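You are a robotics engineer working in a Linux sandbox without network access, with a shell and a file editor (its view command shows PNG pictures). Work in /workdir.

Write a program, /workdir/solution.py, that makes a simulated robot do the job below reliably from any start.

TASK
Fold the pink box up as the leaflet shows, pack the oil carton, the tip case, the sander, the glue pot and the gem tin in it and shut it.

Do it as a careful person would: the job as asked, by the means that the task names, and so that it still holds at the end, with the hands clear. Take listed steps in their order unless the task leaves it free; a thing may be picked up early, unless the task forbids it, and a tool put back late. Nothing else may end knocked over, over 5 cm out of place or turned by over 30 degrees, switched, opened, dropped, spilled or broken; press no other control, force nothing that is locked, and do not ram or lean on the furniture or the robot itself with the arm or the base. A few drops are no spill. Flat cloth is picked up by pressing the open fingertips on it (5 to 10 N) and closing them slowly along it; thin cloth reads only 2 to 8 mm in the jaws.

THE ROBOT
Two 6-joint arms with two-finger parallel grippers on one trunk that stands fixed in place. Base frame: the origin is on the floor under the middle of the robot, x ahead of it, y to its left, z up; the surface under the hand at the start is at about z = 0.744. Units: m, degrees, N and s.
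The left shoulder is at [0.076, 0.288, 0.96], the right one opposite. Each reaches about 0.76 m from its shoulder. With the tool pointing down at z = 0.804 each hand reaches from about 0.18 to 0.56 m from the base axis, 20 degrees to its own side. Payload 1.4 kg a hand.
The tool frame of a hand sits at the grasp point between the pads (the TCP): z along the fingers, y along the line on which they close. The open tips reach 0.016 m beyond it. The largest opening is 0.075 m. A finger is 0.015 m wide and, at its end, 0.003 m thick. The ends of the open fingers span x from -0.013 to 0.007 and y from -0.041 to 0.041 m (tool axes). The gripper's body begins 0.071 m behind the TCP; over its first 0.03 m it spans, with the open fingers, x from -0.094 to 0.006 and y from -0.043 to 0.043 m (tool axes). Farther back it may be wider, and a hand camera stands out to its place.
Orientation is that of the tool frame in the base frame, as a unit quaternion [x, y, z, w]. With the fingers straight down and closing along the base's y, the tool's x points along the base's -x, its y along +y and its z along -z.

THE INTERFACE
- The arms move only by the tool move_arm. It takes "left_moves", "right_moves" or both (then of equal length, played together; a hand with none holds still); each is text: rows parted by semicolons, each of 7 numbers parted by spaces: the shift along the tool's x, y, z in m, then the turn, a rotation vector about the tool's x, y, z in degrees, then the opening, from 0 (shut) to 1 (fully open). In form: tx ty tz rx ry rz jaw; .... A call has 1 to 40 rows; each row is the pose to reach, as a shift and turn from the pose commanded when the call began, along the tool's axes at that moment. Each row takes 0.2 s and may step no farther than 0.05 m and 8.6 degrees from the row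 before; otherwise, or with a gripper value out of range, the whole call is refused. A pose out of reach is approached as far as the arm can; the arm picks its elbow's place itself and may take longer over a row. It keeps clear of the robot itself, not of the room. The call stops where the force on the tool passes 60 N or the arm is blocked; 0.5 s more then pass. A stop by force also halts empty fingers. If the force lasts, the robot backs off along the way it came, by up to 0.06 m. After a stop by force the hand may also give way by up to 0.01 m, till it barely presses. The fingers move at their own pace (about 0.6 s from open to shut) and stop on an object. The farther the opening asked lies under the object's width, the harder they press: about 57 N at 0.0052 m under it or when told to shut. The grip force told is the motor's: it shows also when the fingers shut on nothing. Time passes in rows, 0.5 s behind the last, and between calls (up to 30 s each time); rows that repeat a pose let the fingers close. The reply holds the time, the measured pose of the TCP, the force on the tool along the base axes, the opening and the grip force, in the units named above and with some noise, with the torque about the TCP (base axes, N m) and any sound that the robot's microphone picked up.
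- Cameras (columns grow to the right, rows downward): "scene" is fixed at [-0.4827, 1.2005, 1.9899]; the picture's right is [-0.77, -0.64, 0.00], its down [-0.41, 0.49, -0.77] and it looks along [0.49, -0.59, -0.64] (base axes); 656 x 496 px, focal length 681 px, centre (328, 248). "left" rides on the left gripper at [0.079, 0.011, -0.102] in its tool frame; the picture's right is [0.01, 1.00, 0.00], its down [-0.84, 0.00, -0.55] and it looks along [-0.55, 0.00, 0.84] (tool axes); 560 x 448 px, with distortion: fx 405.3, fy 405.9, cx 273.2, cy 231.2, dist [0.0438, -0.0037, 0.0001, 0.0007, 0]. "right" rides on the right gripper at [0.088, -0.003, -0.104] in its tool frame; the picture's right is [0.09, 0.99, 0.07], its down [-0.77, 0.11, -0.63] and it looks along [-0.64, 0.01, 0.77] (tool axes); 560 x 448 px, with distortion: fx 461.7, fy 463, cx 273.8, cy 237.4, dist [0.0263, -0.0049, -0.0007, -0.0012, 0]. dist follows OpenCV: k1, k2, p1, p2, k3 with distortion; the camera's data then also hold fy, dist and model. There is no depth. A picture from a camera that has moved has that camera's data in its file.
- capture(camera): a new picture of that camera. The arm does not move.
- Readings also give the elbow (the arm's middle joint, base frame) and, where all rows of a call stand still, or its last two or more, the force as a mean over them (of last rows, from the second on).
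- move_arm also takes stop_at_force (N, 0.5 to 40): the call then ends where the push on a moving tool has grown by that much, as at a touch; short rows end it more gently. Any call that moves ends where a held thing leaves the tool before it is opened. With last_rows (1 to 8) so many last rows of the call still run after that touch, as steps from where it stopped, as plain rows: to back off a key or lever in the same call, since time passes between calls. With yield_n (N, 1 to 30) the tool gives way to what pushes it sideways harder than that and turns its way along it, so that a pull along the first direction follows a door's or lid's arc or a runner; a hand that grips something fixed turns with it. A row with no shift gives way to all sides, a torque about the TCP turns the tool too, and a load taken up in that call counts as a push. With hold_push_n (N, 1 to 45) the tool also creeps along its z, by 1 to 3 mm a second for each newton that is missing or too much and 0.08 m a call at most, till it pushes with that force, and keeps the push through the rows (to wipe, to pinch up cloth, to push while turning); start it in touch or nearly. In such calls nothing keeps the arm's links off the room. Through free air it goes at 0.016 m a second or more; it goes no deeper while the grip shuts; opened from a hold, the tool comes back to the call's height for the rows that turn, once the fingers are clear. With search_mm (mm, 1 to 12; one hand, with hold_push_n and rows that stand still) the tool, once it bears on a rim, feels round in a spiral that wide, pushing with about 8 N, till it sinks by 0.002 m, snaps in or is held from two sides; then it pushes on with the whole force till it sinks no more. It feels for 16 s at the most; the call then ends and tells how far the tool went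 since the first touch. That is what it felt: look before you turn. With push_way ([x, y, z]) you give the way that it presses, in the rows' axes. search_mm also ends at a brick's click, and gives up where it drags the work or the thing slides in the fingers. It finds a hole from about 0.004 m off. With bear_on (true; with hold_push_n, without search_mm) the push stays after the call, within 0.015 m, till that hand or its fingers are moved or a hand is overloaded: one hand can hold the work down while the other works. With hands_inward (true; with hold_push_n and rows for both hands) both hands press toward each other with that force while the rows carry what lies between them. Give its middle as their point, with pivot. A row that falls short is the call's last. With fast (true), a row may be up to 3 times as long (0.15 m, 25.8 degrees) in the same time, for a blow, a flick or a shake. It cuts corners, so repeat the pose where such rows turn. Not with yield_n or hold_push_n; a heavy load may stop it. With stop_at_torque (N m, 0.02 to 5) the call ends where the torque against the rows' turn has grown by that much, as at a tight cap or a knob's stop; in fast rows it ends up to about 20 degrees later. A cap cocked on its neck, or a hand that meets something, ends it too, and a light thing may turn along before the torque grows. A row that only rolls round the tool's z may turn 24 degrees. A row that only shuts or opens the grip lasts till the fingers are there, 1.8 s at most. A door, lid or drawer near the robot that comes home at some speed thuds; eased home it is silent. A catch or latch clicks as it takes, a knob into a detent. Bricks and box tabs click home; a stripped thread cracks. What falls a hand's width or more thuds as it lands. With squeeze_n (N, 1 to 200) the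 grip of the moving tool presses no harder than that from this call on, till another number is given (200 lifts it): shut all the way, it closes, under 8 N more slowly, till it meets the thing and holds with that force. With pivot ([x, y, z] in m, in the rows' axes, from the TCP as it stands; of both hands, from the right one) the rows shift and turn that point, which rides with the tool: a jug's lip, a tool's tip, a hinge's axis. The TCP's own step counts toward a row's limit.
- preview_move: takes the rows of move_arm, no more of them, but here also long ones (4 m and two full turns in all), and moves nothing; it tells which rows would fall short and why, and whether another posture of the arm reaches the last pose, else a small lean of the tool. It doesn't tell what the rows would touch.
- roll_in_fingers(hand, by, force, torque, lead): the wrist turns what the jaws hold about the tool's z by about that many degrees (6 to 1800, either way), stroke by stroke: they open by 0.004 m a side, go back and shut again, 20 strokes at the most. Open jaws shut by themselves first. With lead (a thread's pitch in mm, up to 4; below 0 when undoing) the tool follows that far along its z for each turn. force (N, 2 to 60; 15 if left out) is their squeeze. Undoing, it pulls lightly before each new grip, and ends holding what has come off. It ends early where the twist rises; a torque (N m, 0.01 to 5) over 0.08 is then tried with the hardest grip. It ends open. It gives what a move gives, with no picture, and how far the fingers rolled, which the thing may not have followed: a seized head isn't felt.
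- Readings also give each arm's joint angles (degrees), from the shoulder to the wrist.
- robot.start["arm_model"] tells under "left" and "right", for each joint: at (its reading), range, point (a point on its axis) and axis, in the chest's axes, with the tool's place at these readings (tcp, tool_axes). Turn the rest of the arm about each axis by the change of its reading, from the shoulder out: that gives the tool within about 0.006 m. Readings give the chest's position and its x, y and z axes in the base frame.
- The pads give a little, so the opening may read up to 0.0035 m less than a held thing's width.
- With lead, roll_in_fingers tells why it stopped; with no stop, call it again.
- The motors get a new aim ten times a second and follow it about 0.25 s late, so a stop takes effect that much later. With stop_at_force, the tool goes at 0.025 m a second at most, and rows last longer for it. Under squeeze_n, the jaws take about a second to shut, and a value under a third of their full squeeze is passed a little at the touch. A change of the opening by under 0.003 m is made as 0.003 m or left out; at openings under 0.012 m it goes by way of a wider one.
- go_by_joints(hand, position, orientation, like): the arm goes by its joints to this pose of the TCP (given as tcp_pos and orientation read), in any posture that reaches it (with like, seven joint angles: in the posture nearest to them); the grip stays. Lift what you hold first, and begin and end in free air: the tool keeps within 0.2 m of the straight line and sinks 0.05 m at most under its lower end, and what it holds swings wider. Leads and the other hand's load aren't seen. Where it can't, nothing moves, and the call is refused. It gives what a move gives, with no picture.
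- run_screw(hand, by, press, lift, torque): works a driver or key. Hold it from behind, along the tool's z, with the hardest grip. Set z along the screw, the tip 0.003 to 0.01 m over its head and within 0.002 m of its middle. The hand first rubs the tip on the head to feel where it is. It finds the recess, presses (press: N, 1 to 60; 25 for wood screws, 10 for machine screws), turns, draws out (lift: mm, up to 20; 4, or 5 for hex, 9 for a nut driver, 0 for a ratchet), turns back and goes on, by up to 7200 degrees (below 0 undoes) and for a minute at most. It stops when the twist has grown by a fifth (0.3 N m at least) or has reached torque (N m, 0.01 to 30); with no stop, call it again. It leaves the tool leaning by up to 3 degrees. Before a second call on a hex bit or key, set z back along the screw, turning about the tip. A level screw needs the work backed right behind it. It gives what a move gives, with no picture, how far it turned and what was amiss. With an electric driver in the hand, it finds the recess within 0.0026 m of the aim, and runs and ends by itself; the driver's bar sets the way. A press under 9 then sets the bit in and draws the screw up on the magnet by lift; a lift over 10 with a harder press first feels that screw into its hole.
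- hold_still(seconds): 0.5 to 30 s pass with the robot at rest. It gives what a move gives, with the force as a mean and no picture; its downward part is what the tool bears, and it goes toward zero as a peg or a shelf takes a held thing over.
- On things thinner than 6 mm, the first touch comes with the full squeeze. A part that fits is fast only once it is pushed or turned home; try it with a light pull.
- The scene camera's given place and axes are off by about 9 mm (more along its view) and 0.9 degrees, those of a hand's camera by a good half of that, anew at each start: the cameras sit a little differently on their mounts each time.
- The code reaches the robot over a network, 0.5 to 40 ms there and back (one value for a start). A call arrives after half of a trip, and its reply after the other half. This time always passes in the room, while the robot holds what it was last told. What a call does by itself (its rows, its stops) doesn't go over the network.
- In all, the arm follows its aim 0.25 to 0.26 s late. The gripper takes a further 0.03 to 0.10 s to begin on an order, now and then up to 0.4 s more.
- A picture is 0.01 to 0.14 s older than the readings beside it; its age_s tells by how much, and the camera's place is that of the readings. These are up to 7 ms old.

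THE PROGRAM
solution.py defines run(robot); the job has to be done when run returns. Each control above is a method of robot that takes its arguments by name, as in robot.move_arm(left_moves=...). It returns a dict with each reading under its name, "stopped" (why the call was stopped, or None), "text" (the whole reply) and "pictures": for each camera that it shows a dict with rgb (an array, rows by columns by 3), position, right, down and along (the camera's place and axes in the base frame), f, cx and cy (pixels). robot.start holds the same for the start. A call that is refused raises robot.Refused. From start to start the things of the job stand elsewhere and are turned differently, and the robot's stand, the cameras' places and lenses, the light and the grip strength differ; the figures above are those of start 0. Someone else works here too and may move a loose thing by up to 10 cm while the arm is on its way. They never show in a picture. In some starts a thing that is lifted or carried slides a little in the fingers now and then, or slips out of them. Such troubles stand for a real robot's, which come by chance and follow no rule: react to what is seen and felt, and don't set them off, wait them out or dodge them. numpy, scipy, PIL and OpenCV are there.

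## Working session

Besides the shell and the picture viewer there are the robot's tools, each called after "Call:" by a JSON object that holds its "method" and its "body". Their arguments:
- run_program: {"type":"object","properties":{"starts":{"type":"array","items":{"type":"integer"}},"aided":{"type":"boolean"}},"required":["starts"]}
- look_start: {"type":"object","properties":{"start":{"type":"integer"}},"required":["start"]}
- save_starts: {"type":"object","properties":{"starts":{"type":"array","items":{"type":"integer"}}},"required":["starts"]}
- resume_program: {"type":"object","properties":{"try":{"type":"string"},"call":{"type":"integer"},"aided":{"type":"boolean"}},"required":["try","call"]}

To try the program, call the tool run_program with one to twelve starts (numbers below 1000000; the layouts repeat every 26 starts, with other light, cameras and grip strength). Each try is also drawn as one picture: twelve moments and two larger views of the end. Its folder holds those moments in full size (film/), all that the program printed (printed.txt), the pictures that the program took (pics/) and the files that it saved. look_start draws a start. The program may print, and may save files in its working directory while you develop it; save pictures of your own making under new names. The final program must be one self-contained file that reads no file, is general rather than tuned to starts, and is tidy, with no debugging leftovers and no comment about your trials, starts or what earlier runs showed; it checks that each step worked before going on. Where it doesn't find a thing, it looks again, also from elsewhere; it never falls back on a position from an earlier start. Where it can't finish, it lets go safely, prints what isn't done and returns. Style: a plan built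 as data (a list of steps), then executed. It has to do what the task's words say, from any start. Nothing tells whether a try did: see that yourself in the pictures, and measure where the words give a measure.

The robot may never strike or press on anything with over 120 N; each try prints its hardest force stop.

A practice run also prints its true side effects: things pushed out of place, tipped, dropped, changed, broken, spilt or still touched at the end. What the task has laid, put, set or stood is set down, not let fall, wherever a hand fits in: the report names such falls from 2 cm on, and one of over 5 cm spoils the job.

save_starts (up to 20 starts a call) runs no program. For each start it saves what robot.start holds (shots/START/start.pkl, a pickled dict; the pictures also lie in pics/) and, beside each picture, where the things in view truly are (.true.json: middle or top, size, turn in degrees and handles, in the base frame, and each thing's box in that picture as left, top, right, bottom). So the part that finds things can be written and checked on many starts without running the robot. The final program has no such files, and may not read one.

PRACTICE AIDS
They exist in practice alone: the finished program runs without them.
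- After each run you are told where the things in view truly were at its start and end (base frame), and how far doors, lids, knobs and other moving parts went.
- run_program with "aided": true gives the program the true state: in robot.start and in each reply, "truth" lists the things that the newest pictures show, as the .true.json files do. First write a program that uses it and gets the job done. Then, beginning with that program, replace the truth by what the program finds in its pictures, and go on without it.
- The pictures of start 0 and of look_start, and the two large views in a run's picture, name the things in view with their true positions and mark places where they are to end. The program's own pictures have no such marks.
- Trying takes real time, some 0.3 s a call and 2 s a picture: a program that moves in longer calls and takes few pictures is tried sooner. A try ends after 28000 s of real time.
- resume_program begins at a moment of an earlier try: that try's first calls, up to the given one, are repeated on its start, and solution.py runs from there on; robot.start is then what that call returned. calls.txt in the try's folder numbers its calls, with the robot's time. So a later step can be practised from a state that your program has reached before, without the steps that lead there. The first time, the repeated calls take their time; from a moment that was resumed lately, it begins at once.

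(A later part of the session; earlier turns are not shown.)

```bash
cd /workdir && cat src/a_head.py src/c_rig.py src/d_box.py src/i_strokes.py src/j_job.py
```

```text
"""Fold the pink mailer box as its leaflet shows, pack the five goods and shut the lid."""
import re
from contextlib import contextmanager, suppress
from copy import copy
from dataclasses import dataclass, field, replace
from functools import cached_property, partial
from itertools import cycle, islice, repeat

import cv2
import numpy as np
from scipy.linalg import block_diag
from scipy.ndimage import map_coordinates
from scipy.optimize import approx_fprime, least_squares
from scipy.spatial.transform import Rotation

HANDS = ("left", "right")
OTHER = {"left": "right", "right": "left"}
SIGN = {"left": 1, "right": -1}
X, Y, Z = np.eye(3)
DOWN = np.diag([-1.0, 1.0, -1.0])
TIP = np.array([-0.003, 0.0, 0.016])  # middle of the fingertips, tool axes
OPENING = 0.075
TABLE = 0.744  # nominal height; the cameras measure it


class Failed(Exception):
    """A step could not be brought to its end."""


def rot(axis, degrees):
    """Rotation matrix about a unit axis; an array of angles gives a stack of them."""
    a = np.radians(np.asarray(degrees, float))[..., None, None]
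    k = np.cross(np.eye(3), axis)
    return np.eye(3) + np.sin(a) * k + (1 - np.cos(a)) * (k @ k)


def rotvec(matrix):
    return Rotation.from_matrix(matrix).as_rotvec()


def unrotvec(vector):
    return Rotation.from_rotvec(vector).as_matrix()


def unit(vectors):
    return vectors / (np.linalg.norm(vectors, axis=-1, keepdims=True) + 1e-12)


def grid(*ranges):
    """Every combination of the ranges' values, as one flat array for each range."""
    return [values.ravel() for values in np.meshgrid(*ranges, indexing="ij")]


def wrap(degrees, period=360):
    return (degrees + period / 2) % period - period / 2


def heading(vector):
    return np.degrees(np.arctan2(vector[1], vector[0]))


def attitude(azimuth, tilt, roll=0):
    """Tool axes with the fingers tilted from straight down toward an azimuth, then rolled."""
    return rot(Z, azimuth) @ rot(Y, -np.asarray(tilt)) @ rot(Z, roll) @ DOWN


@dataclass
class Aim:
    """Where a point of the tool is to be, and the force with which it is to push there.

    While a move is being chosen, places and axes are stacks: one entry for each candidate."""

    at: np.ndarray
    axes: np.ndarray
    jaw: float = 0.0
    force: np.ndarray = field(default_factory=lambda: np.zeros(3))
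    point: np.ndarray = field(default_factory=TIP.copy)

    def about(self, point):
        return replace(self, at=self.at + self.axes @ (point - self.point), point=point)

    def shifted(self, by):
        return replace(self, at=self.at + by, force=np.zeros(3))

    def carried(self, old, new):
        """The same aim at a box that has since been moved."""
        turn = rot(Z, new.turn - old.turn)
        return replace(self, at=new.origin + (self.at - old.origin) @ turn.T, axes=turn @ self.axes)

    def pick(self, index):
        return replace(self, at=self.at[index] if self.at.ndim > 1 else self.at, axes=self.axes[index])

    @property
    def pose(self):
        return self.at - self.axes @ self.point, self.axes


class Rig:
    """Both arms, commanded by aims in the base frame."""

    FRICTION = np.array([0.1, 0.5, 0.25, 0.3, 0.2, 0.3])  # degrees by which a joint trails

    def __init__(self, robot):
        self.robot, self.reply = robot, robot.start
        self.arm = {h: Arm(robot.start, h) for h in HANDS}
        self.offset = {h: np.zeros(6) for h in HANDS}  # true joint angles less their readings
        self.sent = {h: self.reading(h) for h in HANDS}
        self.lead = {h: np.zeros(6) for h in HANDS}
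        self.aim = {h: Aim(self.where(h), self.axes(h), 1.0) for h in HANDS}
        self.squeeze, self.clicks = 200, 0
        self.adrift = False  # after a stop, the poses that the robot counts from are known only roughly

    def reading(self, hand):
        return (np.array(self.reply[hand + "_tcp_pos"]),
                Rotation.from_quat(self.reply[hand + "_orientation"]).as_matrix())

    def joints(self, hand):
        arm, (tcp, axes) = self.arm[hand], self.reading(hand)
        q = arm.inverse(tcp + arm.shift, axes)[0]
        return q + arm.sag(q)

    def axes(self, hand):
        return self.arm[hand].forward(self.joints(hand) + self.offset[hand])[1]

    def where(self, hand, point=TIP):
        tcp, axes = self.arm[hand].forward(self.joints(hand) + self.offset[hand])
        return tcp + axes @ point

    def gap(self, hand):
        return self.reply[hand + "_gripper_width"]

    def course(self, hand, first, last, rows):
        """Poses to command on the straight way between two aims."""
        arm, first = self.arm[hand], first.about(last.point)
        s = np.linspace(0, 1, rows + 1)[:, None]
        at = first.at + s * (last.at - first.at)
        axes = first.axes @ unrotvec(s * rotvec(first.axes.T @ last.axes))
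        q = arm.inverse(at - axes @ last.point, axes)[0]
        return self.command(hand, q, arm.strain(q, at, first.force + s * (last.force - first.force)),
                            first.jaw + s[:, 0] * (last.jaw - first.jaw))

    def command(self, hand, q, strain, jaws):
        """Poses to command so that the joints, soft and with friction, pass through these angles."""
        steps, q = np.diff(q, axis=0), (q + strain)[1:]
        for k, step in enumerate(steps):
            self.lead[hand] = np.clip(self.lead[hand] + 2 * step, -self.FRICTION, self.FRICTION)
            q[k] += self.lead[hand]
        return list(zip(*self.commanded(hand, q), jaws[1:]))

    def commanded(self, hand, q):
        """The pose to ask for, so that the joints' aims are truly these angles."""
        arm = self.arm[hand]
        q = q - arm.sag(q) - self.offset[hand]
        tcp, axes = arm.forward(np.clip(q, arm.limits[:, 0] + 0.5, arm.limits[:, 1] - 0.5))
        return tcp - arm.shift, axes

    def travel(self, route, aims):
        """Take the arms through rows of joint angles (left, then right) to these aims."""
        if self.adrift:
            self.anchor()
        poses = {h: self.command(h, route[:, HANDS.index(h)], 0, [a.jaw] * len(route)) for h, a in aims.items()}
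        self.aim.update(aims)
        self.send(poses)

    def move(self, aims, speed=0.08, rows=1):
        """Take each hand through its aim or list of aims, in at least so many rows for each."""
        ways = {h: a if isinstance(a, list) else [a] for h, a in aims.items()}
        poses = {h: [] for h in ways}
        for k in range(max(map(len, ways.values()))):
            ends = {h: way[min(k, len(way) - 1)] for h, way in ways.items()}
            need = [rows]
            for h, end in ends.items():
                now = self.aim[h].about(end.point)
                need += [np.linalg.norm(end.at - now.at) / (0.2 * speed),
                         np.degrees(np.linalg.norm(rotvec(now.axes.T @ end.axes))) / 7.5,
                         np.linalg.norm(end.force - now.force) / 5]
            for h, end in ends.items():
                poses[h] += self.course(h, self.aim[h], end, int(np.ceil(max(need))))
                self.aim[h] = end
        self.send(poses)

    def settle(self, hand, aims, speed=0.06):
        """Go through these aims, set off by as much as the hand is now off its aim. Returns them as sent."""
        miss = self.aim[hand].at - self.where(hand, self.aim[hand].point)
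        aims = [replace(aim, at=aim.at + miss) for aim in aims]
        self.move({hand: aims}, speed, 3)
        return aims

    def spell(self, hand, poses):
        """Rows of text for poses; the rotation vectors run on smoothly beyond half a turn."""
        (origin, axes), last, rows = self.sent[hand], np.zeros(3), []
        for place, turned, jaw in poses:
            turn = np.degrees(rotvec(axes.T @ turned))
            last = min(turn, turn - 360 * turn / max(np.linalg.norm(turn), 1e-9), key=lambda t: np.linalg.norm(t - last))
            rows.append(" ".join(f"{v:.5f}" for v in (*(place - origin) @ axes, *last, jaw)))
        return "; ".join(rows)

    def allows(self, route, ways):
        """Whether the robot's own check lets the arms take this route and then these ways."""
        moves = {}
        for h, way in ways.items():
            q = [*route[np.linspace(1, len(route) - 1, 14).astype(int), HANDS.index(h)], *map(self.arm[h].led, way)]
            moves[h + "_moves"] = self.spell(h, [(*self.commanded(h, row), way[0].jaw) for row in q])
        try:
            return "fall short" not in self.robot.preview_move(**moves)["text"]
        except self.robot.Refused:
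            return False

    def send(self, poses):
        """Play commanded poses, split so that no row and no call is too long."""
        count = max(map(len, poses.values()))
        rows, before = [], dict(self.sent)
        for row in zip(*(poses.get(h, [(*self.sent[h], self.aim[h].jaw)] * count) for h in HANDS)):
            row = dict(zip(HANDS, row))
            steps = {h: (p - before[h][0], rotvec(before[h][1].T @ r)) for h, (p, r, _) in row.items()}
            parts = 1 + int(max(max(np.linalg.norm(d) / 0.049, np.degrees(np.linalg.norm(t)) / 8.4)
                                for d, t in steps.values()))
            for s in np.arange(1, parts + 1) / parts:
                rows.append({h: (before[h][0] + s * d, before[h][1] @ unrotvec(s * t), row[h][2])
                             for h, (d, t) in steps.items()})
            before = row
        for k in range(0, len(rows), 40):
            moves = {h + "_moves": self.spell(h, [row[h] for row in rows[k:k + 40]]) for h in HANDS}
            self.reply = self.robot.move_arm(**moves, squeeze_n=self.squeeze)
            self.sent = {h: pose[:2] for h, pose in rows[k:k + 40][-1].items()}
            self.clicks += self.reply["text"].count("click")
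            if self.reply["stopped"] or "out of reach" in self.reply["text"]:
                return self.carry_on(rows[k:])

    def carry_on(self, rows):
        """After a call that ended early: go on if only the card has left the fingers."""
        why = self.reply["stopped"] or "a pose was out of reach"
        harmless = re.search(r"row (\d+).*left the tool", why)
        self.sent, self.adrift = {h: self.reading(h) for h in HANDS}, True
        if not harmless:
            self.relax()
            raise Failed(why)
        self.send({h: [row[h] for row in rows[int(harmless[1]) - 1:]] for h in HANDS})

    def anchor(self):
        """Command the last poses outright."""
        with suppress(self.robot.Refused):
            for h, (place, axes) in self.sent.items():
                self.reply = self.robot.go_by_joints(hand=h, position=place.tolist(), like=self.reply[h + "_joint angles"],
                                                     orientation=Rotation.from_matrix(axes).as_quat().tolist())
            self.adrift = False

    def relax(self):
        """Command both hands to where they are."""
        self.sent = {h: self.reading(h) for h in HANDS}
        self.aim = {h: Aim(self.where(h), self.axes(h), min(self.gap(h) / OPENING, 1)) for h in HANDS}
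        self.anchor()

    def wait(self, seconds):
        self.reply = self.robot.hold_still(seconds=seconds)


def mirrored(outline):
    return [(u, -v) for u, v in outline[::-1]]


def make_panels():
    """The blank's panels: parent, a point of the crease, the way out from it, and the outline.

    Flat coordinates: u toward the lid, v to the left, from the middle of the floor."""
    across = {
        "floor": (None, 0, 1, [(76.7, 96.5), (-76.5, 96.5)]),
        "front wall": ("floor", -76.5, -1, [(-76.5, 96.5), (-124.5, 96.5)]),
        "wall top": ("front wall", -124.5, -1, [(-124.5, 94.5), (-131.2, 94.5)]),
        "inner wall": ("wall top", -131.2, -1, [(-131.2, 94), (-179, 92), (-179, 70), (-182, 68),
                                                (-182, 39), (-179, 37)]),
        "back wall": ("floor", 76.7, 1, [(125, 96.5), (76.7, 96.5)]),
        "lid": ("back wall", 125, 1, [(268, 93), (125, 93)]),
        "flap": ("lid", 268, 1, [(306, 75.5), (268, 86)]),
    }
    panels = {name: (parent, u * X, way * X, half + mirrored(half))
              for name, (parent, u, way, half) in across.items()}
    paired = {
        "side": ("floor", 96.5 * Y, Y, [(73.3, 96.5), (73.3, 145), (-73.3, 145), (-73.3, 96.5)]),
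        "front ear": ("side", -73.3 * X, -X, [(-73.3, 99.5), (-73.3, 143), (-116, 143), (-134, 133), (-134, 99.5)]),
        "back ear": ("side", 73.3 * X, X, [(128, 99.5), (128, 132.5), (110, 143), (73.3, 143), (73.3, 99.5)]),
        "wing": ("lid", 93 * Y, Y, [(260, 93), (244, 131.5), (174, 131.5), (150, 119.5), (135, 107), (130, 93)]),
    }
    for hand, sign in SIGN.items():
        flip = np.array([1, sign, 1])
        for name, (parent, crease, way, outline) in paired.items():
            panels[f"{hand} {name}"] = (f"{hand} {parent}" if parent in paired else parent, crease * flip,
                                        way * flip, outline if sign > 0 else mirrored(outline))
    return {name: Panel(parent, crease / 1000, way, np.pad(outline, ((0, 0), (0, 1))) / 1000)
            for name, (parent, crease, way, outline) in panels.items()}


@dataclass
class Panel:
    parent: str
    crease: np.ndarray
    way: np.ndarray
    outline: np.ndarray

    @cached_property
    def hinge(self):
        return np.cross(self.way, Z)

    @cached_property
    def border(self):
        """Points along the outline, and the way out of the panel at each."""
        points, ways = [], []
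        for a, b in zip(self.outline, np.roll(self.outline, -1, 0)):
            count = int(np.linalg.norm(b - a) / 0.005)
            points += [a + (b - a) * (k + 0.5) / count for k in range(count)]
            ways += [unit(np.cross(b - a, Z))] * count
        return np.array(points), np.array(ways)


def cut_edges(name):
    """Both ends of each of a panel's edges that is no crease, and the way out of the panel there."""
    ends = np.stack([PANELS[name].outline, np.roll(PANELS[name].outline, -1, 0)], 1)
    for other, panel in PANELS.items():
        if name in (other, panel.parent):
            ends = ends[np.abs((ends - panel.crease) @ panel.way).max(1) > 0.001]
    return ends, np.cross(ends[:, 1] - ends[:, 0], Z)


PANELS = make_panels()
CUTS = {name: cut_edges(name) for name in PANELS}
CARD = 0.003


@dataclass
class Block:
    """A cuboid, given by a frame and two opposite corners in it."""

    turn: np.ndarray
    shift: np.ndarray
    low: np.ndarray
    high: np.ndarray

    def distance(self, points):
        local = self.turn.T @ points.reshape(-1, 3).T - (self.shift @ self.turn + (self.low + self.high) / 2)[:, None]
        beyond = np.maximum(np.abs(local) - (self.high - self.low)[:, None] / 2, 0)
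        return np.sqrt((beyond * beyond).sum(0)).reshape(points.shape[:-1])


@dataclass
class Box:
    """Where the box lies (middle of its floor, heading of the lid) and how far each crease is folded."""

    origin: np.ndarray
    turn: float
    angles: dict = field(default_factory=lambda: dict.fromkeys(PANELS, 0.0))
< truncated lines 351-471 >
...l == "lid"]
    return Stroke(hand, aims, 0.3 * (LEANS[lean, 1] / 100) ** 2, tuple(below))


def propping(hand, box, leant, count, weight):
    """Pin the floor from where the gripper's body stops the lid, once that leans as in the second state."""
    stroke = pinning(hand, box, count, weight, [(0, v, 0) for v in (0, 30, -30)])
    (turn, shift), back, (tcp, axes) = leant.frame("lid"), box.frame("floor")[0][:, 0], stroke.aims[-1].pose
    balls = (tcp[:, None] + Arm.GRIPPER[:, :3] @ np.swapaxes(axes, 1, 2) - shift) @ turn
    room = np.where(balls[..., 0] < 0.275, balls[..., 2] - Arm.GRIPPER[:, 3], 1).min(1) / -(back @ turn[:, 2])
    return replace(stroke, aims=[replace(aim, at=aim.at + np.outer(room, back)) for aim in stroke.aims], boxes=[box] * count,
                   cost=stroke.cost + ((room - 0.06) / 0.08) ** 2 + 100 * (room > 0.064))


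def sliding(hand, boxes):
    """Open fingertips press on the flat blank and take it along."""
    azimuth, tilt, roll = grid(range(-180, 180, 10), (0, 10, 20, 30, 45), (0, 180))
    force = 4.5 * unit(boxes[-1].origin - boxes[0].origin) - 12 * Z
    aims = [Aim(box.place("floor", [0.04, 0, CARD / 2]), attitude(azimuth, tilt, roll), 1, force) for box in boxes]
    aims[2] = replace(aims[2], force=force * Z)
    for k, height in ((0, 0.07), (1, 0.012), (-2, 0.012), (-1, 0.07)):
        aims[k] = aims[k].shifted(height * Z)
    return Stroke(hand, aims, (tilt / 100) ** 2, tuple(PANELS))


def sweeping(hand, boxes, panel, spots, forces, gaps, turns=(0,), touches=()):
    """Shut fingers push on a panel's outer face, or stay a gap off it."""
    spot, lean, yaw, turn = grid(range(len(spots)), range(len(LEANS)), range(-180, 180, 20), turns)
    flat, outline, (x, z, radius) = np.array(spots)[spot] / 1000, PANELS[panel].outline, Arm.FINGER.T
    balls = np.vstack([np.c_[x, side * (radius - 0.001), z] for side in (1, -1)]) - TIP
    aims, worst = [], 0
    for share, box, force, gap in zip(np.linspace(0, 1, len(boxes)), boxes, forces, gaps):
        frame, axes = box.frame(panel)[0], leaning(lean, yaw + share * turn)
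        local = balls @ np.swapaxes(axes, 1, 2) @ frame + flat[:, None]
        over = ((local > outline.min(0) - 0.002) & (local < outline.max(0) + 0.002))[..., :2].all(-1)
        off = np.where(over, local[..., 2] + np.tile(radius, 2), 0).max(1) + CARD / 2
        aims.append(Aim(box.place(panel, flat - np.outer(off + gap, Z)), axes, 0, force * frame[:, 2]))
        worst = np.maximum(worst, off)
    return Stroke(hand, aims, (worst / 0.04) ** 2 + abs(turn) / 600 + 0.03 * spot, (panel, *touches))


def crimping(hand, boxes, grip, rows):
    """Open fingers astride a tab's parent push the tab over, then pinch both together.

    Each row: the room (mm) left to the tab and to the parent (none for the pinch), the push,
    and the turn by which the finger behind the parent leads."""
    name, panel, (flat, local, cost) = grip.panel, PANELS[grip.panel], grip.candidates()
    flat = flat - np.outer((flat - panel.crease) @ panel.way, panel.way)
    z = np.arange(16, -44, -2)
    edges = (np.r_[np.c_[0 * z + 6, 0 * z, z], np.c_[0.82 * z - 21, 0 * z, z]] / 1000 - TIP) @ np.swapaxes(local, 1, 2)
    along, extent = (edges + flat[:, None]) @ panel.hinge, panel.outline @ panel.hinge
    lead, aims = np.where((along > extent.min()) & (along < extent.max()), edges @ panel.way, 1).min(1), []
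    for box, (room, slack, push, turn) in zip(boxes, rows):
        frame, turned = box.frame(panel.parent)[0], rot(panel.hinge, -turn)
        inward, up = riding([box.angles[name]], [0.03], room / 1000 + CARD / 2)[0]
        gap = (up + CARD / 2 + slack / 1000) / turned[2, 2] if slack else 0
        at = flat - inward * panel.way + (up if gap else CARD) * Z - (np.outer(lead, panel.way) + gap / 2 * Z) @ turned.T
        halfway = frame @ unrotvec(rotvec(frame.T @ boxes[-5].frame(panel.parent)[0]) / 2)  # spares the wrist
        aims.append(Aim(box.place(panel.parent, at), halfway @ turned @ local, (gap or 0.022) / OPENING, -push * frame @ panel.way))
    aims[0], aims[-1] = backed(aims[0]), backed(aims[-1])
    return Stroke(hand, aims, cost, (name, panel.parent))


def riding(angles, lengths, off=1.5):
    """Side view of a chain of folded panels: the place behind its end, and the way that folds it further."""
    totals = np.radians(np.cumsum(angles))
    normal = np.array([np.sin(totals[-1]), np.cos(totals[-1])])
    return np.array([-np.cos(totals), np.sin(totals)]) @ lengths - off * normal, normal


@dataclass
class Row:
    """A fingertip's place (mm) and push (N), inward and up from one of the floor's creases."""

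    place: tuple
    tilt: float
    gap: float = 0
    push: tuple = (0, 0)
    finger: int = -1  # -1 for the outer one, 1 for the inner


def across(hand, box, name, rows, touches, leans, yaws=(0,), places=(0,)):
    """The hand works square to one of the floor's creases, with the jaws opening across it."""
    along, lean, yaw, flip = grid(places, leans, yaws, (90, -90))
    frame, aims = rot(Z, box.turn + heading(-PANELS[name].way)), []
    for row in rows:
        axes = frame @ rot(Z, yaw) @ rot(Y, -row.tilt) @ rot(X, lean) @ rot(Z, flip) @ DOWN
        at = box.place("floor", PANELS[name].crease) + np.outer(along, frame[:, 1]) + frame[:, ::2] @ row.place / 1000
        inner = axes[..., 1] * np.sign(axes[..., 1] @ frame[:, 0])[:, None]
        aims.append(Aim(at - inner * row.finger * row.gap / 2000, axes, row.gap / 1000 / OPENING, frame[:, ::2] @ row.push))
    return Stroke(hand, aims, (lean / max(leans) / 2) ** 2 + (yaw / 40) ** 2 + (along / 0.08) ** 2, (name, "floor", *touches))


def picking(hand, good):
    """Open fingers come down astride a thing. From their first place the camera sees it."""
    choices = (range(0, 360, 20), (0,), (0,)) if good.round else ((0, 180), range(-12, 13, 6), (0, -12, 12))
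    turn, roll, along, aside, lean = grid(*choices, (0, -4, 4), range(-20, 31, 10))
    frame, local = rot(Z, good.turn + turn), np.c_[along, aside, 9 + abs(roll) / 3 + abs(lean) / 10] / 1000
    aim = Aim(good.origin + np.einsum("nij,nj->ni", frame, local), frame @ rot(X, roll) @ rot(Y, lean) @ DOWN,
              (good.width + 0.019) / OPENING, point=TIP - [0.001, 0, 0.006])
    aims = [replace(aim.shifted(aim.axes @ [0.025, 0, -0.07]), jaw=1), aim.shifted(0.04 * Z), aim.shifted(0.022 * Z), aim]
    return Stroke(hand, aims, (lean / 100) ** 2 + (roll / 14) ** 2 + (along / 45) ** 2 + (aside / 15) ** 2, ("board", "floor"))


def packing(hand, good, box, slots):
    """Pick a thing up, lift it over the walls and lower it into one of these slots."""
    pick = picking(hand, good)
    index, slot, flip, tilt = grid(range(len(pick.cost)), range(len(slots)), (0, 180), (0, -10, 10))
    aims, frame = [aim.pick(index) for aim in pick.aims], rot(Z, box.turn)
    grasp = aims[-1]
    turn = rot(Z, flip - heading(grasp.axes[..., 1].T))
    held = np.einsum("nij,nj->ni", turn, grasp.at - good.origin) * (1 - X)
    laid = Aim(box.place("floor", slots[slot] + held), frame @ turn @ grasp.axes @ rot(Y, tilt),
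               (good.width + 0.012) / OPENING, point=grasp.point)
    aims += [backed(grasp, 0.085), laid.shifted(0.08 * Z), laid.shifted(0.025 * Z), laid]
    return replace(pick, aims=aims, cost=pick.cost[index] + (tilt / 18) ** 2)


def raking(hand, name, good, by):
    """Shut fingertips come down behind a thing and draw it along."""
    azimuth, tilt, roll = grid(range(-60, 61, 10), range(10, 61, 5), range(-90, 91, 15))
    behind = ((good.origin - good.corners) @ unit(by)).max() + 0.026
    aim = Aim(good.origin - behind * unit(by) + 0.008 * Z, attitude(heading(-by) + azimuth, tilt, roll))
    end = aim.shifted(by + 0.008 * unit(by))
    return Stroke(hand, [backed(aim.shifted(0.03 * Z), 0.04), aim.shifted(0.02 * Z), aim, end, end.shifted(0.05 * Z)],
                  (tilt / 60) ** 2 + (azimuth / 150) ** 2, ("board", name))


def viewing(hand, mount, target, azimuth, count=1, dip=60):
    """The hand's camera looks down at a target, toward an azimuth if it can."""
    lean, yaw, distance = grid(range(len(LEANS)), range(-180, 180, 20), (0.3, 0.35, 0.4))
    axes = leaning(lean, yaw)
    sight = axes @ mount[1] @ unit(Z - 0.15 * Y)
    cost = ((sight - attitude(azimuth, 90 - dip)[:, 2]) ** 2).sum(1) + abs(distance - 0.35)
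    return Stroke(hand, [Aim(target - sight * distance[:, None], axes, 1, point=mount[0])] * count, cost, margin=0.04)


class Job:
    """What is known of the work, and the doings that all steps share."""

    def __init__(self, robot):
        self.rig = Rig(robot)
        self.eyes, self.planner = Eyes(self.rig), Planner(self.rig)
        self.box = Box(np.array([0.4, 0.15, TABLE]), 0)  # where to look first
        self.front = None  # the table reaches at least this near to the robot
        self.goods = {}  # where each thing to pack was last seen
        self.packed = {}  # where each packed thing lies, in the box's own axes
        self.achieved = set()

    @property
    def loose(self):
        """The creases that are bent, and not locked by the front wall's tabs."""
        locked = LOCKED if "front wall" in self.achieved else ()
        return [name for name, angle in self.box.angles.items() if abs(angle) > 3 and name not in locked]

    def choose(self, boxes, strokes):
        """Cost, route and ways of the best pair of candidates that the robot's own check allows."""
        for cost, ways in islice(self.planner.ranking(boxes, strokes), 7):
            route, price = self.planner.route({h: way[0] for h, way in ways.items()}, boxes[0])
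            if price < 2 and self.rig.allows(route, ways):
                return cost, route, ways
        return np.inf, None, None

    def engage(self, choice):
        """Bring the hands to the beginnings of the chosen ways."""
        _, route, ways = choice
        if not ways:
            raise Failed("the hands find no room")
        self.rig.travel(route, {h: way[0] for h, way in ways.items()})
        return next(iter(ways)), *ways.values()

    def cheapest(self, drafts):
        return min((self.choose(*draft) for draft in drafts), key=lambda choice: choice[0])

    def viewer(self, hand, target, count=1, swing=0, dip=60):
        return viewing(hand, self.eyes.mount[hand], target, swing - 50 * SIGN[hand], count, dip)

    def pictures(self, targets, swing=0, dip=60):
        self.engage(self.choose([self.box], [self.viewer(h, target, 1, swing, dip) for h, target in zip(HANDS, targets)]))
        return [self.eyes.take(camera) for camera in Eyes.CAMERAS]

    def adopt(self, box, share):
        if share > Eyes.ENOUGH:
            self.box, self.planner.table = box, box.origin[2] - CARD / 2
        return share > Eyes.ENOUGH

    def look(self, *creases):
        """Find the box's place and the angles of these creases, from elsewhere if need be."""
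        views, middles = [], [self.box.place(name, PANELS[name].outline.mean(0)) for name in creases]
        for swing in (0, 30, -30):
            views += self.pictures([np.mean([self.box.rim.mean(0), *middles * 3], 0)] * 2, swing)
            box = self.eyes.search(views, self.eyes.relocate(views[-3:], self.box) if swing else self.box, creases)
            if self.adopt(*self.eyes.fit(views, box, sorted({*creases, *self.loose}))):
                return
        raise Failed("the box is not to be made out")

    def glance(self, *creases):
        """Follow a small shift of the box and the folding of these creases, with the hands where they are."""
        views, box = [self.eyes.take(camera) for camera in Eyes.CAMERAS], self.box
        for name in creases:
            box = self.eyes.scan(views, box, name)
        if not self.adopt(*self.eyes.fit(views, box, sorted({*creases, *self.loose}), (20, 12, 8, 5, 3))):
            raise Failed("the box is not where it was")
        if np.abs(self.box.rim - box.rim).max() > 0.04:
            raise Failed("the box has moved")

    def stand(self, draft, station):
        """Choose how to do a move. If it can't be done well here, first shift the box toward the station."""
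        choice = self.cheapest(draft(self.box, h) for h in HANDS)
        least, goal = choice[0] - 0.5, None
        for count, box in enumerate(self.planner.stations(self.box, station, self.front) if least > 0.5 else ()):
            cost = self.cheapest(draft(box, h) for h in HANDS)[0]
            if cost < least:
                least, goal = cost, box
            if least < 0.6 + 0.1 * count:
                break
        if goal:
            self.shift(goal)
            return self.cheapest(draft(self.box, h) for h in HANDS)
        return choice

    def shift(self, goal):
        """Move the box: by a side if one stands, else with fingertips on its floor."""
        path = self.planner.path(self.box, goal, self.front)[0]
        boxes = [path[0]] * 2 + path + [path[-1]] * 2
        strokes = [gripping(h, boxes, side_grip(side), [0.45] * 2 + [0] * len(path) + [0.45] * 2)
                   for h in HANDS for side in self.box.standing]
        hand, way, _ = self.engage(self.cheapest(
            (boxes, [stroke, self.viewer(OTHER[stroke.hand], self.box.origin, len(boxes))])
            for stroke in strokes or [sliding(h, boxes) for h in HANDS]))
        self.rig.move({hand: way[1:3]}, rows=4)
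        self.rig.move({hand: [aim.shifted(0.004 * Z) if strokes else aim for aim in way[2:-2]]}, 0.06)
        self.rig.move({hand: way[-3:]}, rows=3)
        self.box = goal
        self.look()

    @contextmanager
    def holding(self, draft, station):
        """One hand holds the box while the other does a move. Gives that hand, its way and the holder's.

        The draft makes the box's states and both hands' strokes from a box and the working hand."""
        hand, way, hold = self.engage(self.stand(draft, station))
        planned = self.box
        self.rig.move({OTHER[hand]: hold[1:4]}, 0.06, 4)
        self.glance()
        way, hold = ([aim.carried(planned, self.box) for aim in aims] for aims in (way, hold))
        yield hand, way, hold
        self.rig.move({OTHER[hand]: hold[2::-1]}, rows=3)

    def let_go(self):
        """Open what grips and draw both hands back along their fingers."""
        rig = self.rig
        rig.relax()
        rig.squeeze, top = 200, self.box.rim[:, 2].max() + 0.03
        opened = {h: replace(aim, jaw=min(1, aim.jaw + 0.25)) for h, aim in rig.aim.items()}
        with suppress(Failed):
            rig.move(opened, rows=3)
            rig.move({h: backed(aim, 0.06 * (aim.at[2] < top)) for h, aim in opened.items()})
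        rig.relax()

    def expect(self, hand, least, most, complaint):
        if not least < self.rig.gap(hand) < most:
            raise Failed(complaint)

    def recover(self, subject):
        self.let_go()
        with suppress(Failed):
            if self.front is not None:
                self.look(*{subject} & set(PANELS))
```

```bash
cd /workdir && for s in 28 32 46; do echo "#### $s"; sed -n '/== left front ear/,/== back wall/p' runs/097_start$s/log.txt | grep -v '\.stand' | cut -c1-200 | head -48; done
```

```text
#### 28
== left front ear #191 t274 cpu25
 > roll_tab #191
  glance v88 0.85 (401,188,8) d -7,0,-1,0.5 RS=82/83
  look v91 0.93 (402,189,8) d -7,-0,-1,0.1 LFE=38/39
 > fold_ear #207
  glance v94 0.86 (402,189,8) d -7,-0,-1,0.1 
    gap 2.4
  look v97 0.89 (402,189,8) d -7,0,-1,0.1 LFE=91/92
 > fold_ear #223
  glance v100 0.88 (401,189,8) d -8,0,-0,0.0 
    gap 3.4
  look v103 0.89 (403,189,8) d -6,-0,-1,0.1 LFE=95/97
== left back ear #239 t350 cpu28
 > roll_tab #239
  glance v106 0.92 (402,190,8) d -7,1,-0,-0.1 LFE=97/97
  look v109 0.92 (403,189,8) d -6,0,-0,0.2 LBE=39/38
 > fold_ear #255
  glance v112 0.94 (403,190,8) d -6,1,-0,0.1 
    gap 5.1
  look v115 0.91 (403,189,8) d -6,-0,-0,0.3 LS=82/83 LBE=92/92
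== front wall #271 t398 cpu30
 > front #271
  shift to 460,120 0
  look v118 0.92 (463,124,1) d -5,0,-0,0.6 
  glance v121 0.87 (462,123,1) d -6,-0,-0,-0.1 RS=87/90
  look v124 0.77 (458,112,0) d -6,-1,-0,0.3 RS=86/85 FW=44/22 WT=0/34
 > front #311
  glance v127 0.70 (460,115,1) d -5,0,-0,-0.3 LS=90/90
  look v130 0.91 (461,115,1) d -6,1,-0,0.3 LS=82/82 LFE=94/97 FW=50/52 WT=36/57 IW=28/1
 > front #359
  glance v133 0.90 (462,118,1) d -6,0,-0,0.4 LS=87/90 IW=31/1
  look v136 0.84 (463,120,1) d -5,-0,-0,-0.0 LS=84/84 LFE=88/89 RFE=87/87 FW=39/39 WT=21/58 IW=42/3
 > front #416
  glance v139 0.88 (463,122,1) d -6,-0,-0,0.1 LS=90/89
  look v142 0.85 (461,122,1) d -6,-1,-0,-0.2 LS=85/85 FW=37/39 WT=46/58 IW=49/31
 > front #471
  glance v145 0.87 (460,124,1) d -8,0,-0,-0.0 LS=91/90
  look v148 0.90 (456,127,0) d -6,-1,-0,0.0 LS=85/85 FW=49/50 IW=52/38
 > front #528
  glance v151 0.81 (456,129,0) d -7,-0,-0,0.1 LS=90/90 LBE=96/92 IW=55/38
  look v154 0.88 (457,129,-0) d -7,-1,-0,-0.1 LS=85/85 LBE=92/92 FW=37/39 WT=43/58 IW=57/38
 > front #571
  glance v157 0.91 (457,130,0) d -7,-0,-0,0.2 LS=90/90 WT=40/58
  look v160 0.87 (456,131,0) d -7,0,-0,0.1 LS=85/85 WT=47/58 IW=50/38
 > front #615
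  glance v163 0.92 (456,132,0) d -7,-0,-0,0.4 LS=89/89 IW=53/38
  look v166 0.85 (455,133,1) d -6,0,-0,0.5 LS=85/85 IW=48/38
GAVE UP front wall
#### 32
== left front ear #184 t250 cpu21
 > roll_tab #184
  glance v85 0.78 (420,63,10) d 3,-2,-2,-0.4 
  look v88 0.86 (421,63,10) d 4,-2,-3,-0.4 LFE=38/38
 > fold_ear #200
  glance v91 0.78 (420,63,10) d 3,-2,-1,-0.5 
    gap 3.8
  look v94 0.84 (421,62,10) d 4,-3,-2,-0.4 LFE=92/92
== left back ear #216 t304 cpu23
 > roll_tab #216
  glance v97 0.76 (421,63,9) d 4,-2,-1,-0.7 LFE=89/92
  look v100 0.87 (421,63,10) d 4,-3,-2,-0.1 LBE=39/39
 > fold_ear #232
  glance v103 0.69 (422,63,10) d 5,-3,-1,-0.3 RS=88/86
    gap 5.2
  look v106 0.85 (421,63,10) d 4,-3,-2,-0.3 RS=85/86 LBE=94/94
== front wall #248 t354 cpu25
 > front #248
  glance v109 0.77 (421,61,10) d 4,-3,-1,-0.1 RS=86/90
  look v112 0.79 (427,56,9) d 4,-3,-2,0.1 RS=85/86 FW=39/38
 > front #268
  glance v115 0.71 (427,59,9) d 5,-4,-1,0.1 LS=87/90 RFE=89/91
  look v118 0.78 (425,60,9) d 4,-4,-2,0.0 LS=85/85 RFE=89/88 FW=49/52 WT=13/54 IW=103/62
 > front #299
  glance v121 0.78 (425,61,9) d 4,-4,-1,0.0 LS=90/90 FW=52/52
  look v124 0.80 (425,63,9) d 4,-4,-2,0.1 LS=85/86 FW=47/50 WT=90/21 IW=93/17
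 > front #334
  glance v127 0.78 (425,64,9) d 4,-5,-1,0.5 LS=89/90 FW=44/50
  look v130 0.78 (422,67,9) d 4,-4,-2,-0.2 LS=85/86 RFE=90/92 FW=15/15 WT=-10/19 IW=50/22
 > front #365
  glance v133 0.78 (422,65,9) d 3,-2,-2,-0.1 RS=86/90
  look v136 0.81 (415,56,9) d 3,-2,-2,0.0 RS=85/86 WT=-8/23 IW=53/23
  look v139 0.78 (415,55,9) d 3,-3,-2,-0.0 FW=13/12 WT=6/23 IW=39/23
 > front #388
  shift to 460,80 0
  look v142 0.82 (459,81,-1) d 4,-3,-2,-0.5 FW=8/12 WT=9/23 IW=43/23
  glance v145 0.71 (459,78,-0) d 4,-3,-1,-0.1 RS=88/91
  look v148 0.77 (451,69,0) d 4,-3,-1,0.2 RS=85/86 FW=11/12 WT=6/24
  look v151 0.71 (451,70,0) d 4,-2,-1,0.3 WT=15/24 IW=37/24
 > front #435
  glance v154 0.76 (451,68,0) d 4,-2,-0,0.5 RS=91/90
  look v157 0.79 (443,59,1) d 3,-3,-1,-0.4 RS=85/86 WT=12/23
  look v160 0.73 (443,59,1) d 3,-3,-1,-0.2 IW=40/24
 > front #457
  glance v163 0.78 (443,57,1) d 3,-3,-0,-0.0 RS=87/90 LFE=93/92
  look v166 0.83 (436,49,2) d 3,-3,-1,-0.4 RS=85/86 WT=9/24
  look v169 0.79 (436,49,2) d 3,-3,-1,-0.3 IW=43/24
GAVE UP front wall
#### 46
== left front ear #243 t331 cpu44
 > roll_tab #243
  glance v94 0.75 (422,43,0) d -5,0,3,0.3 RBE=97/93
  look v97 0.85 (423,42,0) d -5,-1,3,0.3 LFE=39/39 RBE=94/93
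 > fold_ear #259
  glance v100 0.79 (422,42,0) d -6,-1,3,0.1 
    gap 4.1
  look v103 0.86 (423,43,0) d -5,-0,3,0.1 LFE=92/92
== left back ear #275 t382 cpu47
 > roll_tab #275
  glance v106 0.84 (423,42,0) d -5,-1,3,0.0 
  look v109 0.86 (423,42,0) d -5,-1,3,0.1 LBE=39/38
 > fold_ear #291
  glance v112 0.87 (423,42,0) d -5,-1,2,0.2 
    gap 5.5
  look v115 0.85 (423,42,0) d -5,-1,3,0.1 LBE=95/95
== front wall #307 t432 cpu49
 > front #307
  glance v118 0.82 (422,44,0) d -6,1,3,0.0 LS=82/82 RS=90/89 LFE=89/92
  look v121 0.82 (426,36,-1) d -4,-1,2,-0.1 RS=84/85 FW=40/38
 > front #330
  glance v124 0.77 (424,35,-2) d -6,1,2,-0.6 RS=90/90
  !! 351 heard: click, click
  look v127 0.88 (417,33,-1) d -8,-0,2,-0.4 LS=90/90 LFE=90/90 RFE=90/90 FW=90/89 WT=90/87 IW=90/92
== back wall #361 t527 cpu52
```

```bash
cd /workdir && sed -n 92,140p src/d_box.py; sed -n 1,82p src/i_strokes.py; cat dev/mk.py
```

```text
    origin: np.ndarray
    turn: float
    angles: dict = field(default_factory=lambda: dict.fromkeys(PANELS, 0.0))

    def folded(self, angles):
        return replace(self, angles={**self.angles, **angles})

    @cached_property
    def frames(self):
        """Turn and shift that take each panel's flat coordinates to the base frame."""
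        frames = {"floor": (rot(Z, self.turn), self.origin)}
        for name, panel in list(PANELS.items())[1:]:
            turn, shift = frames[panel.parent]
            after = turn @ cv2.Rodrigues(panel.hinge * np.radians(self.angles[name]))[0]
            frames[name] = after, shift + (turn - after) @ panel.crease
        return frames

    def frame(self, name):
        return self.frames[name]

    def nudged(self, by, names):
        """The box shifted along x and y, turned, and folded further at the named creases."""
        return Box(self.origin + [by[0], by[1], 0], self.turn + by[2],
                   {**self.angles, **{name: self.angles[name] + more for name, more in zip(names, by[3:])}})

    def possible(self, names):
        return all((-45 if "ear" in name else -8) < self.angles[name] < (93 if name in ("front wall", "back wall") else 110)
                   for name in names)

    @property
    def standing(self):
        return [side for side in HANDS if self.angles[side + " side"] > 60]

    def moved(self, x, y, turn):
        return replace(self, origin=np.array([x, y, self.origin[2]]), turn=turn)

    @cached_property
    def rim(self):
        """Points along all its edges."""
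        return np.vstack([self.place(name, panel.border[0][::3]) for name, panel in PANELS.items()])

    def place(self, name, flat):
        turn, shift = self.frame(name)
        return np.asarray(flat) @ turn.T + shift

    def slab(self, name):
        outline = PANELS[name].outline
        return Block(*self.frame(name), outline.min(0) - CARD / 2 * Z, outline.max(0) + CARD / 2 * Z)


LEANS = np.array([(azimuth, tilt) for tilt in (0, 10, 20, 30, 38, 45, 52, 58, 65, 72)
                  for azimuth in np.linspace(-180, 180, min(1 + tilt // 2, 18), endpoint=False)])
FRONT = ("front wall", "wall top", "inner wall")
BACK = ("back wall", "lid")
FRONT_EARS = ("left front ear", "right front ear")
LOCKED = FRONT + FRONT_EARS + ("left side", "right side")


def leaning(lean, yaw):
    """Tool axes for an index into LEANS and a turn about the upright."""
    azimuth, tilt = LEANS[lean].T
    return attitude(azimuth, tilt, yaw - azimuth)


def backed(aim, distance=0.055):
    return aim.shifted(-distance * aim.axes[..., 2])


@dataclass
class Grip:
    """Places (flat coordinates, mm) at which to take a panel by its faces, and the fingers' headings in it."""

    panel: str
    spots: list
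    way: float
    spread: float = 40
    touches: tuple = ()

    def candidates(self):
        spot, turn, flip = grid(range(len(self.spots)), np.arange(-self.spread, self.spread + 1, 10), (1, -1))
        z, y = rot(Z, self.way + turn) @ X, np.outer(flip, Z)
        return np.array(self.spots)[spot] / 1000, np.stack([np.cross(y, z), y, z], -1), (turn / 80) ** 2 + 0.03 * spot


def side_grip(side, places=(0, 15, -15)):
    return Grip(side + " side", [(u, SIGN[side] * 119, 0) for u in places], -90 * SIGN[side],
                touches=(side + " front ear", side + " back ear"))


def front_grip(hand):
    return Grip("front wall", [(-103, SIGN[hand] * v, 3) for v in (52, 30, 0)], 0, 60, FRONT + FRONT_EARS)


def tab_grip(name):
    if name == "flap":
        return Grip(name, [(281, v, 0) for v in (0, 30, -30, 55, -55)], 180, 70, ("lid",))
    sign = SIGN[name.split()[0]]
    if "wing" in name:
        return Grip(name, [(230, sign * 117, 0)], -140 * sign, 50, ("lid",))
    return Grip(name, [(114 * PANELS[name].way[0], sign * 124, 0)], -90 * sign)


def gripping(hand, boxes, grip, jaws):
    """The fingers ride with a panel; they come and leave along themselves."""
    flat, local, cost = grip.candidates()
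    aims = [Aim(box.place(grip.panel, flat), box.frame(grip.panel)[0] @ local, jaw) for box, jaw in zip(boxes, jaws)]
    for end in (0, -1):
        aims[end] = backed(aims[end]) if aims[end].jaw else aims[end]
    return Stroke(hand, aims, cost, (grip.panel, *grip.touches))


def clamping(hand, boxes, grip, weight):
    """Hold the box by a wall and bear down on it."""
    stroke = gripping(hand, boxes, grip, [0.45] * 2 + [0] * (len(boxes) - 2))
    stroke.aims[3:] = [replace(aim, force=-weight * Z) for aim in stroke.aims[3:]]
    return stroke


def pinning(hand, box, count, weight, spots, panel="floor"):
    """Press down on a level panel with shut fingertips."""
    spot, lean, yaw = grid(range(len(spots)), range(len(LEANS)), range(-180, 180, 30))
    aim = Aim(box.place(panel, np.array(spots) / 1000)[spot] + CARD / 2 * Z, leaning(lean, yaw), 0, -weight * Z)
    aims = [aim.shifted(0.07 * Z), aim.shifted(0.012 * Z), replace(aim, force=-3 * Z)] + [aim] * (count - 3)
    below = [name for name in PANELS if box.frame(name)[0][2, 2] > 0.96 or panel == "lid"]
    return Stroke(hand, aims, 0.3 * (LEANS[lean, 1] / 100) ** 2, tuple(below))


def propping(hand, box, leant, count, weight):
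    """Pin the floor from where the gripper's body stops the lid, once that leans as in the second state."""
    stroke = pinning(hand, box, count, weight, [(0, v, 0) for v in (0, 30, -30)])
"""python3 dev/mk.py [RUN:CALL] ['python settings' | file.py]..."""
import sys,glob,pickle,zlib,base64,re,os
os.chdir('/workdir'); s=''.join(open(f).read() for f in sorted(glob.glob('src/*.py')))
if sys.argv[1:]!=['final']:
    s+=open('dev/h.py').read()
    for a in sys.argv[1:]:
        if re.fullmatch(r'\w+:\d+',a):
            r,n=a.split(':'); L=pickle.load(open('runs/%s/log.pkl'%r,'rb'))
            if int(n) not in L['states']: sys.exit(str(list(L['states'])))
            s+='D.state=%r\n'%base64.b85encode(zlib.compress(pickle.dumps((int(n),L['states'][int(n)],L['start']))))
        else: s+=(open(a).read() if a.endswith('.py') else a)+'\n'
open('solution.py','w').write(s); compile(s,'solution.py','exec')
```

```bash
cd /workdir && for s in 33 45 27 30 43 44 50; do echo "#### $s"; sed -n '/== front wall/,/== back wall/p' runs/097_start$s/log.txt | cut -c1-170 | head -14; done
```

```text
#### 33
== front wall #278 t396 cpu30
 > front #278
  .stand left 0.2,- rej7 1s
  glance v118 0.91 (422,100,0) d 5,-3,-1,-1.0 RS=92/90 LBE=95/92
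  look v121 0.87 (426,92,-1) d 6,-5,-1,-1.7 RS=85/85
  look v124 0.87 (426,92,-1) d 6,-5,-1,-1.6 FW=4/1 IW=-4/1
 > front #306
  .stand left 0.2,- rej7 2s
  glance v127 0.90 (426,90,-1) d 6,-4,-1,-1.1 RS=91/90 IW=-1/1
  look v130 0.84 (426,83,-2) d 6,-4,-1,-1.7 RS=84/85 FW=25/9 WT=-1/24
  look v133 0.87 (425,83,-2) d 5,-4,-1,-1.8 FW=14/9 WT=3/24 IW=16/-0
 > front #334
  .stand left 0.2,- rej7 2s
  glance v136 0.90 (426,81,-2) d 5,-3,-1,-1.1 RS=91/90 IW=20/-0
#### 45
== front wall #308 t460 cpu47
 > front #308
  .stand left 1.0,-,0.8,1.9 rej2 1s
  glance v124 0.80 (403,197,1) d -13,-3,3,-0.2 RS=88/90
  look v127 0.69 (411,179,-1) d -15,-4,2,-0.0 RS=84/85 FW=33/17 WT=0/25
 > front #328
  .stand right -,1.0 rej0 0s
  glance v130 0.71 (415,180,-1) d -11,-3,2,0.3 LS=74/90 LFE=90/97 FW=28/17
  look v133 0.82 (417,182,-1) d -14,-3,2,-0.6 LS=79/78 RS=78/79 LFE=97/97 RFE=80/80 FW=49/47 WT=10/23 IW=11/-0
 > front #358
  .stand right -,0.8 rej0 0s
  glance v136 0.83 (418,184,-0) d -14,-2,1,-0.3 LS=87/89 LFE=94/97
  !! 378 stopped in row 3 (right hand): the arm was blocked; the commanded pose is now the measured one
front wall: stopped in row 3 (right hand): the arm was blocked; the commanded pose is now the measured one
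#### 27
== front wall #301 t434 cpu37
 > front #301
  shift to 460,140 0
  look v124 0.83 (463,138,0) d -1,-5,2,0.2 
  .stand right -,-,-,0.4,0.0,0.3,-,0.0,0.0,-,0.4 rej12 5s
  glance v127 0.81 (465,139,1) d -1,-4,2,-0.5 LS=89/90
  look v130 0.78 (468,138,1) d -1,-4,2,-0.3 LS=83/84 RS=84/85 FW=34/34
 > front #342
  .stand right 2.2,0.3 rej0 0s
  glance v133 0.76 (470,139,1) d -2,-4,2,0.3 LS=89/89
  !! 364 heard: click, click
  look v136 0.87 (470,144,1) d -4,-4,2,-0.0 RS=90/90 LFE=90/90 RFE=90/90 FW=90/89 WT=90/89 IW=90/90
== back wall #374 t553 cpu43
#### 30
== front wall #338 t501 cpu43
 > front #338
  shift to 480,140 -10
  look v133 0.82 (479,143,-9) d -7,1,3,0.6 
  .stand left -,3.6,0.2,0.4,0.0,4.0,-,0.0,0.0,0.2,0.5 rej5 3s
  glance v136 0.72 (479,140,-9) d -8,1,3,0.6 RS=86/90
  look v139 0.81 (478,138,-9) d -8,-0,3,0.8 RS=80/81 FW=35/34
 > front #375
  .stand right -,0.5 rej0 0s
  glance v142 0.73 (481,138,-9) d -8,0,3,0.3 LS=86/89
  !! 398 heard: click, click
  look v145 0.83 (487,143,-9) d -9,1,3,0.0 LS=90/89 RS=90/90 LFE=90/90 FW=90/89 WT=90/90 IW=90/90
== back wall #408 t620 cpu49
#### 43
== front wall #347 t492 cpu39
 > front #347
  shift to 460,60 0
  look v145 0.81 (458,60,-1) d -10,2,-0,-0.1 
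  .stand right -,-,0.2,0.2,0.0,-,-,0.0,0.0,0.2,0.2 rej2 3s
  glance v148 0.73 (458,62,-1) d -9,3,-0,0.6 LS=89/90
  look v151 0.76 (457,66,-2) d -10,2,-0,-0.0 LS=83/84 FW=38/36
 > front #379
  .stand right 0.3,0.3 rej0 1s
  glance v154 0.70 (457,67,-2) d -10,2,-0,-0.3 LS=88/90
  !! 403 heard: click, click
  look v157 0.84 (452,70,-4) d -13,2,-0,0.2 RS=90/90 LFE=90/90 RFE=90/90 LBE=89/92 RBE=89/92 FW=90/89 WT=90/88 IW=90/91
== back wall #413 t619 cpu44
#### 44
== front wall #251 t363 cpu27
 > front #251
  .stand right -,0.4 rej6 1s
  glance v109 0.86 (420,127,11) d -8,4,2,-0.4 LS=89/89 LBE=89/92
  look v112 0.83 (420,131,11) d -8,4,2,-0.2 LS=83/85 LBE=92/92 FW=39/38
 > front #273
  .stand right 0.6,0.3 rej0 1s
  glance v115 0.88 (421,134,11) d -7,4,2,-0.1 LS=88/90 RS=80/83
  !! 294 heard: click, click
  look v118 0.92 (420,136,11) d -8,4,2,0.8 RS=90/90 LFE=90/90 RFE=90/90 FW=90/89 WT=90/87 IW=90/92
== back wall #304 t463 cpu30
#### 50
== front wall #280 t392 cpu31
 > front #280
  shift to 460,80 -10
  look v118 0.87 (459,77,-10) d -9,-2,2,-1.0 
  .stand left -,-,0.1,0.3,0.0,-,-,0.0,0.0,0.1,0.3 rej1 3s
  glance v121 0.85 (460,71,-10) d -8,-3,3,-0.1 RS=89/90
  look v124 0.88 (460,70,-11) d -9,-1,2,-0.6 LS=82/84 RS=82/82 FW=37/36
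 > front #311
  .stand left 0.4,0.4 rej0 1s
  glance v127 0.83 (461,66,-11) d -8,-2,3,-1.0 LS=84/? RS=86/90 RFE=93/96
  !! 334 heard: click, click
  look v130 0.89 (457,62,-11) d -10,-2,2,-0.9 LS=90/90 RS=90/89 LFE=90/90 RFE=90/90 LBE=90/91 RBE=90/92 FW=90/89 WT=90/85 IW=90/94
== back wall #344 t506 cpu35
```

```bash
cd /workdir && python3 dev/mk.py 097_start33:278 'D.verbose=("front",); D.snap=("scene","left"); D.tries=2; D.stop="back wall"'
```

```text
(no output)
```

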